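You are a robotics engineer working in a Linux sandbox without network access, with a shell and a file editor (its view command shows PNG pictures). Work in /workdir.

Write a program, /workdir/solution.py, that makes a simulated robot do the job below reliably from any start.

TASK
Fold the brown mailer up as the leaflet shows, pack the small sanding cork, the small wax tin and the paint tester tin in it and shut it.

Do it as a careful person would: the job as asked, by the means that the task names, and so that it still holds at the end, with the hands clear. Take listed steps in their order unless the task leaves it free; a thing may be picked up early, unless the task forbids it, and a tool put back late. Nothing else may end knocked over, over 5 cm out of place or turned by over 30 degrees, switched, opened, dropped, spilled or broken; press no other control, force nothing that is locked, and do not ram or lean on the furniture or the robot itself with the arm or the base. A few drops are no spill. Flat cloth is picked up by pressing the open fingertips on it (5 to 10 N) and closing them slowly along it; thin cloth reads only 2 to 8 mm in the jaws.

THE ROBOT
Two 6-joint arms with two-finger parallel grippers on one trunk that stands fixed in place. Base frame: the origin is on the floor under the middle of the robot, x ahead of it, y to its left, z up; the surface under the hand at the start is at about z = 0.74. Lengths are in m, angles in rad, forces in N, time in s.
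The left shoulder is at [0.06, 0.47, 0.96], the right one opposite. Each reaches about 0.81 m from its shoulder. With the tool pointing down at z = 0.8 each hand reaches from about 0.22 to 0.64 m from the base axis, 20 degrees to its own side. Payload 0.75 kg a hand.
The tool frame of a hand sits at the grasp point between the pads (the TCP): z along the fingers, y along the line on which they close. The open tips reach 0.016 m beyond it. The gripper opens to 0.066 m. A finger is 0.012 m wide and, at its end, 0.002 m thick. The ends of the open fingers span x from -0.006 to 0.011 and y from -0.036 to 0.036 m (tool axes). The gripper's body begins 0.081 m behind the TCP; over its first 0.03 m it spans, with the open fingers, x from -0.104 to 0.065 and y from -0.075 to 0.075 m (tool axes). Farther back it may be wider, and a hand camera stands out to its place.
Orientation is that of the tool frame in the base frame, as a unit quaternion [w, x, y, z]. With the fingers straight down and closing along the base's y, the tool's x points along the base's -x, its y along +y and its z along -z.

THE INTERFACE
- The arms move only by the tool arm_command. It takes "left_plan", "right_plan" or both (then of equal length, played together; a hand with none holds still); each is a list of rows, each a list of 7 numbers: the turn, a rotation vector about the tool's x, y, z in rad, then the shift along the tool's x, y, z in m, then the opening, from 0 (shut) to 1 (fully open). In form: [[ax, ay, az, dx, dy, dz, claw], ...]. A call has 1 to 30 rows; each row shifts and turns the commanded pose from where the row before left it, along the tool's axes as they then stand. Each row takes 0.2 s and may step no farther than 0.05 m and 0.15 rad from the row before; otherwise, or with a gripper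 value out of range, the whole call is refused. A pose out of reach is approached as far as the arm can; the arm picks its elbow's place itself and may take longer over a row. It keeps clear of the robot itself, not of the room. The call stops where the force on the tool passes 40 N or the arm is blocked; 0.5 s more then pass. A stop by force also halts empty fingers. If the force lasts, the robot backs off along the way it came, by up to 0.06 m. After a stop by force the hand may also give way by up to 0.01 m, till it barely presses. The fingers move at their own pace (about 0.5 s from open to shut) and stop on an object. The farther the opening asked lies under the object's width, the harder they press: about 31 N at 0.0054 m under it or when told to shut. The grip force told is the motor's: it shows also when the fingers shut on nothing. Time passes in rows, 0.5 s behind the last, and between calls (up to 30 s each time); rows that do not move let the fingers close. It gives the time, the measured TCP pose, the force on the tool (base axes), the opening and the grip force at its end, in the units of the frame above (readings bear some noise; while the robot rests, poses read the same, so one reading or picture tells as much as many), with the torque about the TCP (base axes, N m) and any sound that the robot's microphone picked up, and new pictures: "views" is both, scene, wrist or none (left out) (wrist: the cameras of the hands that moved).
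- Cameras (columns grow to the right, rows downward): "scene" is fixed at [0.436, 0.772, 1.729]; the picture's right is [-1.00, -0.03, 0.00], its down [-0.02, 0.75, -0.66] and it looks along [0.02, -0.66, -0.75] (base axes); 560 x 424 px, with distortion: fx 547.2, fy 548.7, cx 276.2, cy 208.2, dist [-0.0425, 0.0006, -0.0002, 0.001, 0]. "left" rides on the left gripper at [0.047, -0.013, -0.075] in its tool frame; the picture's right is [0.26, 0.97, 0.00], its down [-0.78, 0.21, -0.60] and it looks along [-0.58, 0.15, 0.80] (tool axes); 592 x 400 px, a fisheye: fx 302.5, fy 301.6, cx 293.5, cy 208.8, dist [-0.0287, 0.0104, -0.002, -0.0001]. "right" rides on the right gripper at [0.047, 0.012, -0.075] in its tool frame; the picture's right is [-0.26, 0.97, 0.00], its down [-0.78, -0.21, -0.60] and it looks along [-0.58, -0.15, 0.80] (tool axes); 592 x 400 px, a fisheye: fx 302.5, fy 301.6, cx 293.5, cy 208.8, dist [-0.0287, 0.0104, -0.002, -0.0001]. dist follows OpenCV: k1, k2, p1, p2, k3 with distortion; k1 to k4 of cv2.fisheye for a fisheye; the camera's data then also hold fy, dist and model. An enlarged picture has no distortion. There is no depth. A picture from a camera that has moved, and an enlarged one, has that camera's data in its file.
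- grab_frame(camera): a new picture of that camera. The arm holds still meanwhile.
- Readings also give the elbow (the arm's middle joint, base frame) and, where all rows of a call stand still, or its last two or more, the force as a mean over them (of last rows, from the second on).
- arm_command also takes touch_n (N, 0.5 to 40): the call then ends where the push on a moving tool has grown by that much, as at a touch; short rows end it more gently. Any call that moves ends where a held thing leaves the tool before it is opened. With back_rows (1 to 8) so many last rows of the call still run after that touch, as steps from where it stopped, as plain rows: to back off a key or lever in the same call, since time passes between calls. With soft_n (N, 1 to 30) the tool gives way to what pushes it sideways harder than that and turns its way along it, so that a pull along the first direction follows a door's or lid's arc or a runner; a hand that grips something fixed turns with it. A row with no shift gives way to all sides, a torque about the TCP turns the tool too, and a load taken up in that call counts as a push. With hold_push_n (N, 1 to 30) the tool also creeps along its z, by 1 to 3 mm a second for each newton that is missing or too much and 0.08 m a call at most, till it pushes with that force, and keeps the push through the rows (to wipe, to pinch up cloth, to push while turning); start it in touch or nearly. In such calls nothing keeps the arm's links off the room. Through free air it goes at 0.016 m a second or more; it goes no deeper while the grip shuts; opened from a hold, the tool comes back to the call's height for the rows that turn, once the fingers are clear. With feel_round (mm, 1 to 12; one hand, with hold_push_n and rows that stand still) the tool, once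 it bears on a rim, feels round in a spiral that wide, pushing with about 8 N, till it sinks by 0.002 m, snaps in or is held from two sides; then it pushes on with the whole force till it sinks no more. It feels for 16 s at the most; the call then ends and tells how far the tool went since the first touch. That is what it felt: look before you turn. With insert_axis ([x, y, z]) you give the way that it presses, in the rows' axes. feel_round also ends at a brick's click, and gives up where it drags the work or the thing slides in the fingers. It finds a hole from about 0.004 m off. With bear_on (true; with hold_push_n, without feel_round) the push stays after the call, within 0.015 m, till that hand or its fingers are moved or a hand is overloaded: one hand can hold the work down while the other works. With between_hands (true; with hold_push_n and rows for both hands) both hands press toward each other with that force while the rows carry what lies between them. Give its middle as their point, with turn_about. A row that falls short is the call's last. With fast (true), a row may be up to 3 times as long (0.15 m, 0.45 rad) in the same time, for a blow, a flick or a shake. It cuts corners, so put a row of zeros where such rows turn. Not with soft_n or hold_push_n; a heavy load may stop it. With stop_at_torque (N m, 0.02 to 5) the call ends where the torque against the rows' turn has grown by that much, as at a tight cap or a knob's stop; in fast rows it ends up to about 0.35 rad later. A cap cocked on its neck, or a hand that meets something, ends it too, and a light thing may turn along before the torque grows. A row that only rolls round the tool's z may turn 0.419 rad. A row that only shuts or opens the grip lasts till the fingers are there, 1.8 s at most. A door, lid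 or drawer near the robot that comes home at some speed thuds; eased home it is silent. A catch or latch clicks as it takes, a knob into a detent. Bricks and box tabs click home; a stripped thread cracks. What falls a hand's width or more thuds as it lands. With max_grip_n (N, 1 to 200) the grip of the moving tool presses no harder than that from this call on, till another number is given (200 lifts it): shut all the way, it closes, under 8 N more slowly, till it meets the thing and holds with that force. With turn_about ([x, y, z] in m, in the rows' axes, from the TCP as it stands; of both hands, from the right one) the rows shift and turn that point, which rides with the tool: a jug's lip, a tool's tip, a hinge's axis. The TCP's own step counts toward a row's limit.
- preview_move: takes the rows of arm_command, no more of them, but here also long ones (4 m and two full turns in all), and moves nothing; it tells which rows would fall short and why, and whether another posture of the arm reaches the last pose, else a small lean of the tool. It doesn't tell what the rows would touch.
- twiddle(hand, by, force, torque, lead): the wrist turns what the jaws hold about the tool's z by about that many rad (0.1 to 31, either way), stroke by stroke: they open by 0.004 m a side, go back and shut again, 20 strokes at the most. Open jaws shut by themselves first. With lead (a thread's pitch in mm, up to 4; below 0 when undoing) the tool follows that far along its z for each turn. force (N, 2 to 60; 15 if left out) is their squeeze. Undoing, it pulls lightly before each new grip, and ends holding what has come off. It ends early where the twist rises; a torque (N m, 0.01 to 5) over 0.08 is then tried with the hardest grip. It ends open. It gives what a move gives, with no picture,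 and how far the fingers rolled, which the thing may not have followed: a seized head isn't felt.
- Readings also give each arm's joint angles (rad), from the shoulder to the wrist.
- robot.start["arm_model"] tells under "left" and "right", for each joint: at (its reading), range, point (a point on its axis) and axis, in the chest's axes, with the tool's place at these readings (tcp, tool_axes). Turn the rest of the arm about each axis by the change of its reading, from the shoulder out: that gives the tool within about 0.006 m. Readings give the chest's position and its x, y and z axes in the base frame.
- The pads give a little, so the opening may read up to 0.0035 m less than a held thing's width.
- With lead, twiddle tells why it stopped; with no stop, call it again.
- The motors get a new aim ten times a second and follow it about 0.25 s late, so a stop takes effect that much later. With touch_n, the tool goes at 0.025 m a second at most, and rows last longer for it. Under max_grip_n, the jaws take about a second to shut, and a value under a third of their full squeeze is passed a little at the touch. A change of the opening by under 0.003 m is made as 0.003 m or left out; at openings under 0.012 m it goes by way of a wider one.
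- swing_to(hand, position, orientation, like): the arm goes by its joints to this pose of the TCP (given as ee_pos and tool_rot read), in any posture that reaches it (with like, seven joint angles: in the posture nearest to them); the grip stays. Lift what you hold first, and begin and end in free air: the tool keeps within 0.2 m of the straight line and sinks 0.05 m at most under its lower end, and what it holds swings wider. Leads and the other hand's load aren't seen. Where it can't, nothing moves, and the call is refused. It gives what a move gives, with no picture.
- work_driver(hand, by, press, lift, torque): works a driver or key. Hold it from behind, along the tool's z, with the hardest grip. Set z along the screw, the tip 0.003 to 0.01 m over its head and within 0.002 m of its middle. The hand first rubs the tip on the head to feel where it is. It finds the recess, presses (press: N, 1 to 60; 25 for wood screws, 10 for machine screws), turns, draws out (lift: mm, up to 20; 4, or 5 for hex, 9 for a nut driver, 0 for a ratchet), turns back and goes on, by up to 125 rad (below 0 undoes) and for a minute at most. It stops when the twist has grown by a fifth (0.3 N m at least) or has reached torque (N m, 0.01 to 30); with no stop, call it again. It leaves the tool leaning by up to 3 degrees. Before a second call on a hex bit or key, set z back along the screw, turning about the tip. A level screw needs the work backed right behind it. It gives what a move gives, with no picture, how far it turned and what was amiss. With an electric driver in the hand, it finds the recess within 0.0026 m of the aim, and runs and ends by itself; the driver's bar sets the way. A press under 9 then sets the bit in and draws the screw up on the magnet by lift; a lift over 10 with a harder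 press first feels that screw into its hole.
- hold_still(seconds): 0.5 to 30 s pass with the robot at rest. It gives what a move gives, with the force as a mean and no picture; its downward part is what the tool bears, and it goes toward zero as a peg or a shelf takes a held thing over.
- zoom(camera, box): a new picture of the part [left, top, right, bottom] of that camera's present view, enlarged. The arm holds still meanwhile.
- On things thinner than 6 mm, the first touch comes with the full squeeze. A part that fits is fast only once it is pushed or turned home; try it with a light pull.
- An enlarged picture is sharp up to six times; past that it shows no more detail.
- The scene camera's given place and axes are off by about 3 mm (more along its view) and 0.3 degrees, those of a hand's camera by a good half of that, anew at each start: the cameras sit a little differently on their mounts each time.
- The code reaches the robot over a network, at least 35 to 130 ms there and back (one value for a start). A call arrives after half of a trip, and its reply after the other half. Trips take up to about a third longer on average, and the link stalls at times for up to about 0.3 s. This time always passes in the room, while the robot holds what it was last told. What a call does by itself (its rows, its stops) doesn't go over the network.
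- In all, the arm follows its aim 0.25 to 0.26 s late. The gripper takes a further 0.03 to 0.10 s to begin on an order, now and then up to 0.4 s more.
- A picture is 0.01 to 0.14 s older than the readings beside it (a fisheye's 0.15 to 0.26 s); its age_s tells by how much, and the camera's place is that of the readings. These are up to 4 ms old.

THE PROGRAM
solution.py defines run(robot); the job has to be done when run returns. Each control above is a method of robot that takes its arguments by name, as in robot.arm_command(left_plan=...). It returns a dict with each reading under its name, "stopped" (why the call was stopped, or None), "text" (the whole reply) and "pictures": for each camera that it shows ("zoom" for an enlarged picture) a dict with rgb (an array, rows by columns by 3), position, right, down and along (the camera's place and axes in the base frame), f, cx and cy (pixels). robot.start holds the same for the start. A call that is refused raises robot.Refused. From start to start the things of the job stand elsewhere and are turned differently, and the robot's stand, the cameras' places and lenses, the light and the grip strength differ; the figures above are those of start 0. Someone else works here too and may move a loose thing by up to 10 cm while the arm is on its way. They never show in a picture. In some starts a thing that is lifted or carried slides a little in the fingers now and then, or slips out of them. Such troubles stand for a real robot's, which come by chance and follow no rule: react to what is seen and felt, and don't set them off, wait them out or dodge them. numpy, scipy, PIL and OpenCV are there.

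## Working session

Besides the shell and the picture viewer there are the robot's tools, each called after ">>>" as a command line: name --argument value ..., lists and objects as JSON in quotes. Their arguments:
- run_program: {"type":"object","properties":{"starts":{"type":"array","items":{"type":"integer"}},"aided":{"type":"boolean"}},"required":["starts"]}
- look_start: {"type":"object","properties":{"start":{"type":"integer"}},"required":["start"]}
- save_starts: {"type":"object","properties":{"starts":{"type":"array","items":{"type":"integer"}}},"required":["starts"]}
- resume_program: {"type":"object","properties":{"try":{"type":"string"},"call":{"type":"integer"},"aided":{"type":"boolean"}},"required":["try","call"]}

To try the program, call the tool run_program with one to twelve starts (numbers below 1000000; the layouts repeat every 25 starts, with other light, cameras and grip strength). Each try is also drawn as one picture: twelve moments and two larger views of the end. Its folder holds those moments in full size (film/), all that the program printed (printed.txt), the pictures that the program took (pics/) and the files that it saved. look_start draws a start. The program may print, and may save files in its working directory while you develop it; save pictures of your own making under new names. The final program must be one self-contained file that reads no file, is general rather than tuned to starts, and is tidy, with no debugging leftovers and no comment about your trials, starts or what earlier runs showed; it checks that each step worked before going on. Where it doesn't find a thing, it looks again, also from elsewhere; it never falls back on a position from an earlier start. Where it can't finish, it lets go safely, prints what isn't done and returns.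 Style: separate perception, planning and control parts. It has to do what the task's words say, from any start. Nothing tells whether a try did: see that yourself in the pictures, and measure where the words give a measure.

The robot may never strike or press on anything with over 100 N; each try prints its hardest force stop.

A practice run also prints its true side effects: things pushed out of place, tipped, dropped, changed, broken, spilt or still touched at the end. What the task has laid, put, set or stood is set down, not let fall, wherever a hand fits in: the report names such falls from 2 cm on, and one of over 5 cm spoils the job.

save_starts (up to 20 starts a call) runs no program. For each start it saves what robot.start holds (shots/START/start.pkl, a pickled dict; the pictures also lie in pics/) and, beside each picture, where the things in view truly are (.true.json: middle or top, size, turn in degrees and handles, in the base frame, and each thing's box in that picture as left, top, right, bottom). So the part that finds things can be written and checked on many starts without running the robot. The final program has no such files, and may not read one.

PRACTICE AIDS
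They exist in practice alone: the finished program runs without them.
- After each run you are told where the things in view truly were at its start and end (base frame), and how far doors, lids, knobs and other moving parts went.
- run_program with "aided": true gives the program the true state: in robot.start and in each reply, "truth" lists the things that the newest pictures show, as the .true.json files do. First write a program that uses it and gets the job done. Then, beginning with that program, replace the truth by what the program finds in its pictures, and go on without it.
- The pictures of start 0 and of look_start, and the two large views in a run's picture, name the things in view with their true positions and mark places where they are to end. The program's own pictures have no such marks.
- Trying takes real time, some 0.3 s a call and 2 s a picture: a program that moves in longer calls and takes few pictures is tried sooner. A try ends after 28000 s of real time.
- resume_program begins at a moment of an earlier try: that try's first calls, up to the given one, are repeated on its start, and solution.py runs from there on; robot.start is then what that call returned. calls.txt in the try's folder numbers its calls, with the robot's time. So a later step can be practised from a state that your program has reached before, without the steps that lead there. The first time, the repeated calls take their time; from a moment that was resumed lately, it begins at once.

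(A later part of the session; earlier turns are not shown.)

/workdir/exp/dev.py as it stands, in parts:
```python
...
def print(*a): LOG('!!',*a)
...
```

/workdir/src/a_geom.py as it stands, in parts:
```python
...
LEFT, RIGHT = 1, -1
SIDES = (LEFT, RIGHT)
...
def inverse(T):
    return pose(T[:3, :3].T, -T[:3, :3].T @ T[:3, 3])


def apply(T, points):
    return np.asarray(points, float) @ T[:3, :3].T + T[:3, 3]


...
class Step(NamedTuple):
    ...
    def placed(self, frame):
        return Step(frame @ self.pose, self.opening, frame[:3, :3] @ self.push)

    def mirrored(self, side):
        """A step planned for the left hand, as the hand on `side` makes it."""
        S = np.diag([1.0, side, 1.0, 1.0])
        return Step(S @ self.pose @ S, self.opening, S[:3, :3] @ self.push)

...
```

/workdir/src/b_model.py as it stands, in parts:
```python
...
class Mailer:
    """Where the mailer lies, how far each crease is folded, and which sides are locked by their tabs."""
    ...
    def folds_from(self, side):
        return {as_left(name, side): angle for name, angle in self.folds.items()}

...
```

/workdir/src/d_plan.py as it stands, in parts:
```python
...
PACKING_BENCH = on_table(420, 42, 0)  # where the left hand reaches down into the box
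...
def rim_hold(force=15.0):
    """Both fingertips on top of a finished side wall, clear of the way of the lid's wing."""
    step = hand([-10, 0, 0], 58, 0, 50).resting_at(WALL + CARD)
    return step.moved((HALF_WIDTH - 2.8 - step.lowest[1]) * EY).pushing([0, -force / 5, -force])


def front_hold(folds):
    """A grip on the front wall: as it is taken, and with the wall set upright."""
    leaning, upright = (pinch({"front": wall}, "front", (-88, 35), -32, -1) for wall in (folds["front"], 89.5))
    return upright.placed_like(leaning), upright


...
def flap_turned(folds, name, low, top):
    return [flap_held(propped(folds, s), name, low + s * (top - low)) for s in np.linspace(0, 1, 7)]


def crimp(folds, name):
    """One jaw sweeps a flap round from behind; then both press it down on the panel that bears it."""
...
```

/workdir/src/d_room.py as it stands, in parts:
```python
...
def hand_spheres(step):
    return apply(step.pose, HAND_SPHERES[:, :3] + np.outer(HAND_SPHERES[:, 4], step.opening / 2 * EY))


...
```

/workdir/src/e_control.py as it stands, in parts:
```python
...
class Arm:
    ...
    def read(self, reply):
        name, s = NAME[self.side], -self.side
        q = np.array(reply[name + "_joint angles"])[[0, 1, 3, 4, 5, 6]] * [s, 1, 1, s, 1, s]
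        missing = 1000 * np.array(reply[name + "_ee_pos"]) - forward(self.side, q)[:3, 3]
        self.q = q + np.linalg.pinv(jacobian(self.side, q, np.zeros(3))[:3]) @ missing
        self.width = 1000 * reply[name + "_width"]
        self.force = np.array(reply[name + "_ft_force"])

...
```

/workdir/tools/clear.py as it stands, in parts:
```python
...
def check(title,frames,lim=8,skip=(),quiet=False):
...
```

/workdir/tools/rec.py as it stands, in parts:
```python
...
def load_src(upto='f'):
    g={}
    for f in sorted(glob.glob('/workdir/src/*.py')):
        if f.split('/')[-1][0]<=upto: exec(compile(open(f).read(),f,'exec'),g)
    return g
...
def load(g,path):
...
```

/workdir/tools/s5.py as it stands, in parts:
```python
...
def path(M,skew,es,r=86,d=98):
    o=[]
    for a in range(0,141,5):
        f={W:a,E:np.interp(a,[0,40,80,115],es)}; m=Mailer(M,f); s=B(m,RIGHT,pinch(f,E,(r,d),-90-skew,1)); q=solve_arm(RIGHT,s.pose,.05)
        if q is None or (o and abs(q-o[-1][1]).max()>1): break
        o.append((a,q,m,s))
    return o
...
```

View /workdir/view/a.png

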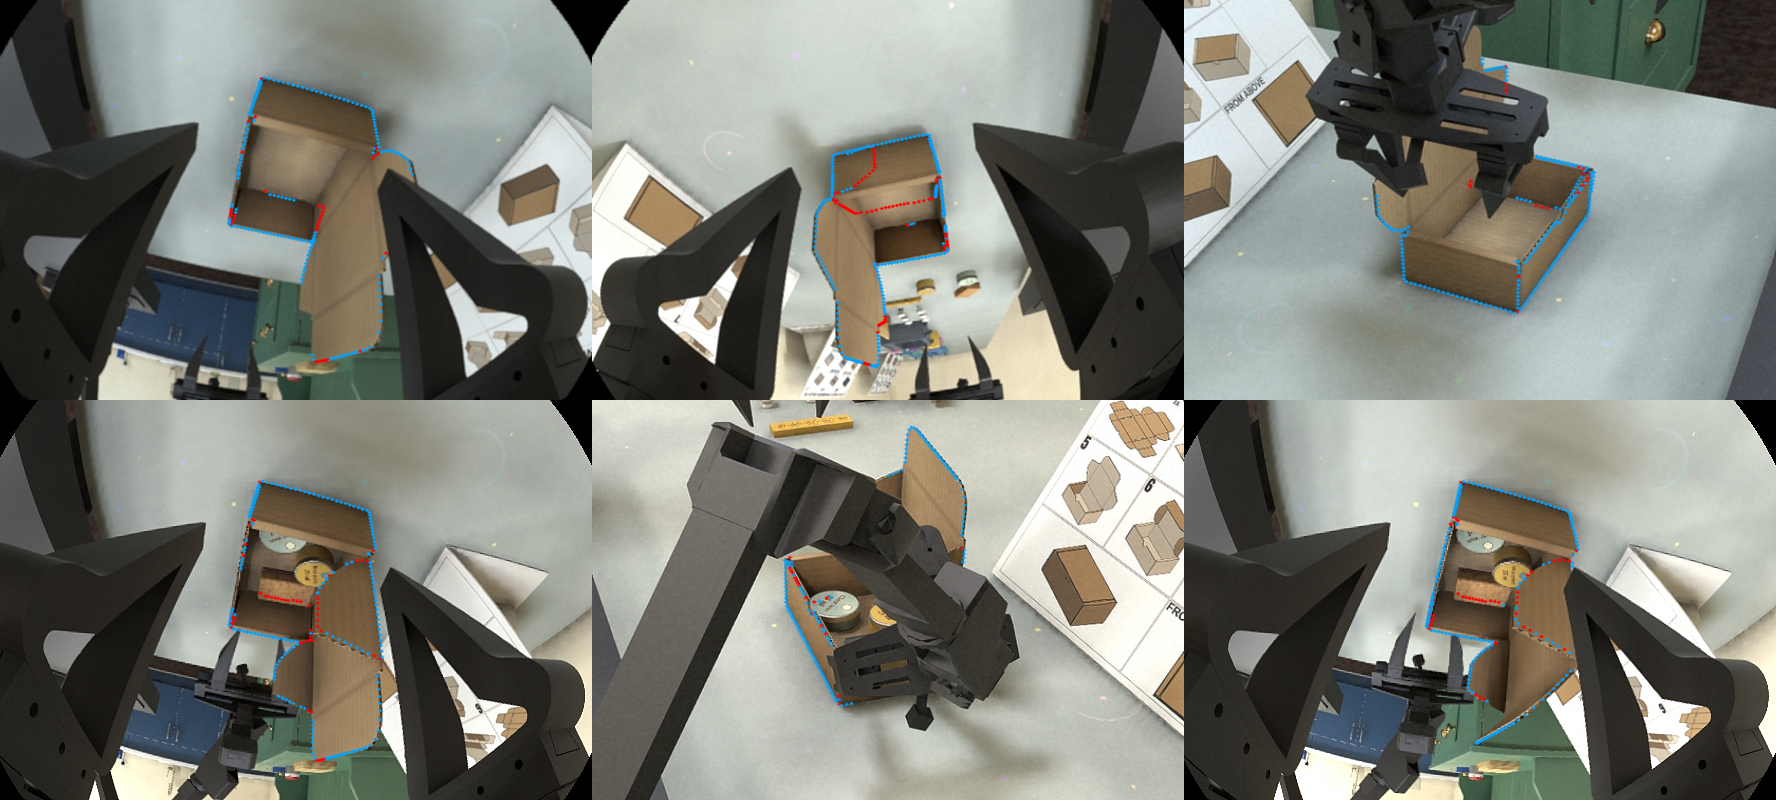

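```bash
cd /workdir && cat > tools/h1.py <<'E'
# holder's fingertips in the box frame over time
import sys; sys.path.insert(0,'/workdir/tools')
from rec import *
g=load_src('d'); globals().update({k:v for k,v in g.items() if not k.startswith('__')})
ref=hand_spheres(rim_hold())[[0,8]]
for d in sorted(glob.glob('/workdir/runs/'+sys.argv[1]+'*')):
    o=[]
    for f in sorted(glob.glob(d+'/rec_*fit.pkl')):
        r=pickle.load(open(f,'rb'))
        for s,h in r['holds'].items():
            if h=='rim_hold' and r['got']:
                P=apply(inverse(r['got'][0]),r['views'][-1]['arms'][s][[0,8][::s]])*[1,s,1]-ref
                o.append('%s u%.0f v%.1f,%.1f z%.1f'%('LR'[s<0],P[:,0].mean(),*P[:,1],P[:,2].mean()))
    print(d[-3:],' | '.join(o[:8]))
E
python3 tools/h1.py 068; python3 - <<'E'
exec(open('/workdir/tools/clear.py').read())
F=PACKING_BENCH
for hn,H in (('front',front_hold({'front':89.6})[1]),):
  for side in SIDES:
    base={('wing',-side):93 if side==LEFT else 0}; M=lambda f:Mailer(F,base|f,SIDES); f0=M({}).folds_from(side); h=H.mirrored(-side).placed(F)
    check(hn+' turn',[(M({('wing',side):a}),{side:s.mirrored(side).placed(F),-side:h}) for s,a in zip(flap_turned(f0,('wing',LEFT),0,122),np.linspace(0,122,7))],8,skip=('front','wingL','wingR'))
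    f0['wing',LEFT]=68
    check(hn+' crimp',[(M({('wing',side):max(a,68)}),{side:s.mirrored(side).placed(F),-side:h}) for s,a in zip(crimp(f0,('wing',LEFT)),(38,54,70,86,102,122,140,157,172))],8,skip=('front','wingL','wingR'))
    base={('wing',s):93 for s in SIDES}; f0=M({}).folds
    check(hn+' tuck',[(M({'tuck':a}),{side:s.mirrored(side).placed(F),-side:h}) for s,a in zip(flap_turned(f0,'tuck',0,95),np.linspace(0,95,7))],8,skip=('front','tuck'))
E
```

```text
126 L u-4 v2.4,4.5 z-2.4 | L u-5 v2.2,5.0 z-2.5 | L u-5 v2.0,5.0 z-2.7 | R u-4 v2.8,4.9 z-1.6 | R u-5 v2.9,5.4 z-1.7 | R u-6 v2.4,5.4 z-1.8 | R u-6 v2.9,6.6 z-1.7
127 
128 L u-3 v1.4,3.1 z-0.6 | L u-3 v0.9,2.7 z-0.7 | L u-3 v2.3,4.8 z-2.5 | R u-1 v1.1,2.8 z-0.9 | R u-3 v1.8,3.8 z-2.6 | R u-3 v1.6,4.3 z-2.6 | R u-3 v1.5,4.6 z-2.7
130 L u-2 v1.5,2.8 z-1.0 | L u-3 v2.1,5.1 z-2.8 | L u-3 v3.0,6.3 z-2.8 | R u-2 v1.5,3.9 z-2.8 | R u-4 v1.7,4.3 z-3.2 | R u-3 v1.6,4.4 z-3.2 | R u-4 v0.7,4.0 z-3.1
131 L u-4 v1.1,2.4 z-0.3 | L u-6 v2.1,4.4 z-2.4 | L u-6 v2.3,5.5 z-2.5 | R u-2 v1.3,2.7 z-2.0 | R u-2 v1.1,2.5 z-2.0 | R u-1 v1.1,2.7 z-2.0 | R u-3 v1.2,4.2 z-3.2
132 L u-2 v-0.4,0.9 z-1.0 | L u-2 v-0.7,0.5 z-1.2 | L u-2 v0.2,1.6 z-1.1 | R u0 v0.4,1.1 z-0.6 | R u-1 v1.2,2.0 z-2.0 | R u-1 v1.5,2.5 z-2.0 | R u-2 v1.4,4.2 z-3.3
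135 L u-3 v-1.0,-0.1 z-0.3 | L u-4 v-1.2,0.4 z-0.7 | L u-4 v-1.1,0.5 z-0.8 | R u-2 v0.9,2.3 z-0.7 | R u-2 v1.0,1.6 z-1.2 | R u-2 v1.2,1.8 z-1.3 | R u-3 v0.8,1.9 z-1.6
137 L u-3 v-0.3,1.3 z-1.1 | L u-3 v-0.2,1.6 z-1.2 | L u-3 v-0.4,1.5 z-1.2 | R u-2 v-1.2,-0.6 z-0.4 | R u-1 v-0.3,0.1 z-0.9 | R u-1 v0.2,1.4 z-1.7 | R u-3 v0.6,2.3 z-2.8
139 L u-4 v0.9,2.5 z-0.4 | L u-3 v1.0,2.7 z-0.7 | L u-2 v1.5,3.4 z-0.7 | R u-2 v-0.1,1.6 z-1.1 | R u-3 v1.4,2.3 z-2.0 | R u-3 v1.8,2.9 z-2.0 | R u-3 v1.7,3.6 z-2.5
140 L u-3 v1.1,2.5 z-0.3 | L u-3 v0.4,1.9 z-0.5 | L u-3 v1.1,2.8 z-0.5 | R u-2 v2.0,3.0 z-1.7 | R u-2 v2.9,3.8 z-2.2 | R u-3 v7.2,9.4 z-9.9 | R u-37 v13.8,16.1 z-29.4 | R u-44 v15.2,17.8 z-31.0
141 L u-3 v1.2,2.8 z-0.0 | L u-5 v1.8,4.4 z-2.1 | L u-6 v2.1,5.1 z-2.3 | R u-0 v-1.1,-0.1 z0.4 | R u-0 v-0.5,0.5 z0.3 | R u-1 v-0.4,0.9 z0.4 | R u-1 v-0.9,0.8 z0.2
143 L u-2 v0.3,0.8 z0.0 | L u-3 v1.5,2.5 z-0.8 | L u-2 v1.8,2.9 z-0.9 | R u-2 v0.8,2.5 z-0.4 | R u-2 v0.1,1.6 z-0.5 | R u-2 v0.9,2.5 z-0.8 | R u-3 v1.5,3.7 z-2.3
## front turn | L reach 526 q345 [-34.  26. -98.]..[34. 70. 82.] | R reach 475 q345 [ 40.  32. -71.]..[ 40.  32. -71.]
    Lcam/Rd405 -14@6, Lbody/Rd405 -11@6, Lrail/Rd405 -10@5, Rrail/wingR -7@0, Rfing-/front -1@0, Lfing+/wingL -1@6, Lfing-/wingL -1@3, Rfing+/front -1@0, Lfing-/Rd405 4@6, Lcam/Rbrk 4@6, Lrail/tuck 7@6
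## front crimp | L reach 459 q345 [-81.  53. 120.]..[-78.  57. 125.] | R reach 475 q345 [ 40.  32. -71.]..[ 40.  32. -71.]
    Rrail/wingR -7@0, Rfing-/front -1@0, Rfing+/front -1@0, Lfing+/lid 3@6, Ltip+/lid 3@5, Lfing+/wingL 4@8, Lfing-/wingL 4@8, Lfing+/tuck 6@7, Lfing-/lid 8@8
## front tuck | L reach 447 q345 [-128.   59.  -53.]..[-91.  73.  73.] | R reach 475 q345 [ 40.  32. -71.]..[ 40.  32. -71.]
    Rrail/wingR -7@0, Rfing-/front -1@0, Lfing+/tuck -1@3, Lfing-/tuck -1@2, Rfing+/front -1@0, Lfing+/wingL 3@6, Ltip+/wingL 6@6
## front turn | L reach 414 q345 [-52.  29.  90.]..[-52.  29.  90.] | R reach 595 q345 [-31.  32. -69.]..[30. 88. 92.]
    Ld405/Rcam -14@6, Ld405/Rbody -11@6, Ld405/Rrail -10@5, Lfing+/front -1@0, Rfing-/wingR -1@2, Rfing+/wingR -1@3, Lfing-/front -1@0, Ld405/Rfing+ 4@6, Lbrk/Rcam 4@6, Rrail/tuck 7@6
## front crimp | L reach 414 q345 [-52.  29.  90.]..[-52.  29.  90.] | R reach 502 q345 [  79.   47. -118.]..[  81.   51. -110.]
    Lfing+/front -1@0, Lfing-/front -1@0, Rfing-/lid 3@6, Rtip-/lid 3@5, Rfing-/wingR 4@8, Rfing+/wingR 4@8, Rfing-/tuck 6@7, Rfing+/lid 7@8
## front tuck | L reach 414 q345 [-52.  29.  90.]..[-52.  29.  90.] | R reach 484 q345 [ 94.  51. -72.]..[137.  65.  59.]
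    Lrail/wingL -7@0, Lfing+/front -1@0, Rfing-/tuck -1@3, Rfing+/tuck -1@2, Lfing-/front -1@0, Rfing-/wingR 3@6, Rtip-/wingR 6@6
```

```bash
cd /workdir; cat > tools/sum.py <<'E'
# summary of a batch's logs: extra actions, troubles, clicks, places in the box
import sys,glob,re
from collections import Counter
USUAL=dict(set_aside=3,drag=1,nip_ear=2,raise_wall=2,stand_wall_up=2,turn_flap=7,crimp_flap=6,nip_side=2,raise_side=2,lock_side=2,pack=3,shut_lid=1,shift=0,let_go=0)
for d in sorted(glob.glob('/workdir/runs/'+sys.argv[1]+'*')):
    L=open(d+'/log.txt').read(); C=Counter(re.findall(r'^# \d+ (\w+)',L,re.M))
    rubs=[len(re.findall(r'85   2\]',p)) for p in L.split('lock_side')[1:3]]
    box=[re.findall(n+r'.*in box \[(.*)\]',L) for n in ('cork','wax tin','tester tin')]
    print(d[-9:],*re.findall(r'^(DONE|FAILED)',L,re.M),*[f'{k}{C[k]-v:+d}' for k,v in USUAL.items() if C[k]!=v],'rubs',rubs,'clicks',L.count('click'),'None',L.count('fit None'),'!!',L.count('!!'),[tuple(int(float(x)) for x in b[-1].split()) for b in box if b])
E
python3 tools/sum.py 068; grep -h -B4 -A12 '^!!' runs/068_start135/log.txt | cut -c1-150; grep -h 'call ' runs/068*/log.txt | sed 's/call [0-9]*//; s/row [0-9]*//' | sort | uniq -c
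```

```text
_start126 DONE drag+1 rubs [0, 1] clicks 4 None 0 !! 0 [(7, -45, 12), (-21, 46, 13), (25, 7, 16)]
_start127 FAILED drag+1 turn_flap-3 crimp_flap-2 lock_side+4 pack-3 shut_lid-1 rubs [0, 1] clicks 4 None 0 !! 0 []
_start128 DONE drag+1 rubs [0, 0] clicks 4 None 0 !! 0 [(6, -46, 12), (-19, 46, 13), (25, 8, 16)]
_start130 DONE drag+1 shift+1 rubs [0, 0] clicks 4 None 0 !! 0 [(3, -46, 12), (-22, 46, 13), (25, 8, 16)]
_start131 DONE drag+1 rubs [1, 0] clicks 4 None 0 !! 0 [(8, -46, 12), (-20, 45, 13), (25, 8, 16)]
_start132 DONE drag+1 rubs [0, 0] clicks 4 None 0 !! 0 [(5, -47, 12), (-20, 46, 13), (23, 8, 16)]
_start135 DONE set_aside+1 drag+1 let_go+1 rubs [1, 0] clicks 4 None 0 !! 1 [(4, -46, 12), (-16, 45, 13), (24, 7, 16)]
_start137 DONE rubs [1, 0] clicks 4 None 0 !! 0 [(5, -46, 12), (-21, 45, 13), (24, 7, 16)]
_start139 DONE set_aside+1 drag+1 rubs [1, 0] clicks 4 None 0 !! 0 [(7, -46, 12), (-18, 45, 13), (23, 7, 16)]
_start140 FAILED turn_flap+1 shut_lid+1 shift+8 rubs [0, 0] clicks 4 None 3 !! 0 [(6, -46, 12), (-19, 47, 13), (26, 7, 16)]
_start141 DONE drag+1 rubs [1, 0] clicks 4 None 0 !! 0 [(6, -46, 12), (-17, 45, 13), (26, 8, 16)]
_start143 DONE drag+1 rubs [0, 1] clicks 4 None 0 !! 0 [(5, -46, 12), (-17, 46, 13), (25, 8, 16)]
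# 54 make_room | t 73 real 144  
# 54 set_aside wax tin | t 73 real 144  
    seen wax tin [305. 241. 750.] -161.0 0 in box 
  call 64 {'stopped': 'stopped in row 8 (left hand): the held thing left the tool; the commanded pose is now the measured one'}
!! While trying to set the wax tin aside: stopped in row 8 (left hand): the held thing left the tool; the commanded pose is now the measured one.
# 64 let_go | t 92 real 171  
# 72 set_aside wax tin | t 99 real 194  
    ? 79 wax tin False None [322. 314. 117.]
    seen wax tin [322. 314. 750.] -153.0 0 in box 
    seen wax tin [322. 314. 750.] -153.0 0 in box 
    87 l [-216  274    6] m [2 3 1] f [ 2 -1 -8] w66  
    seen wax tin [326. 400. 750.] -138.0 0 in box 
# 94 set_aside paint tester tin | t 141 real 252  
    seen paint tester tin [427. 221. 753.] -166.0 0 in box 
    106 l [-311  436    6] m [-4 -2 -1] f [1 0 3] w52  
    seen paint tester tin [326. 501. 753.] -151.0 0 in box 
# 109 set_aside sanding cork | t 168 real 289  
     23    {'heard': 'click, click'}
     14    {'stopped': 'stopped in  (left hand): the held thing left the tool; the commanded pose is now the measured one'}
      1    {'stopped': 'stopped in  (right hand): the held thing left the tool; the commanded pose is now the measured one', 'heard': 'click, click'}
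      8    {'stopped': 'stopped in  (right hand): the held thing left the tool; the commanded pose is now the measured one'}
      1 FAILED 847 Traceback (most recent last):
```

```bash
cd /workdir && wc -l src/*.py && ls old runs 2>/dev/null | tail -30
```

```text
  236 src/a_geom.py
  160 src/b_model.py
  479 src/c_percept.py
  473 src/d_plan.py
  111 src/d_room.py
  219 src/e_control.py
  481 src/f_job.py
 2159 total
058_start108
058_start111
058_start117
058_start123
059_start100
059_start104
059_start109
059_start111
059_start117
059_start121
060_start117
061_start117
062_start117
063_start117
064_start117
065_start117
066_start117
067_start117
068_start126
068_start127
068_start128
068_start130
068_start131
068_start132
068_start135
068_start137
068_start139
068_start140
068_start141
068_start143
```

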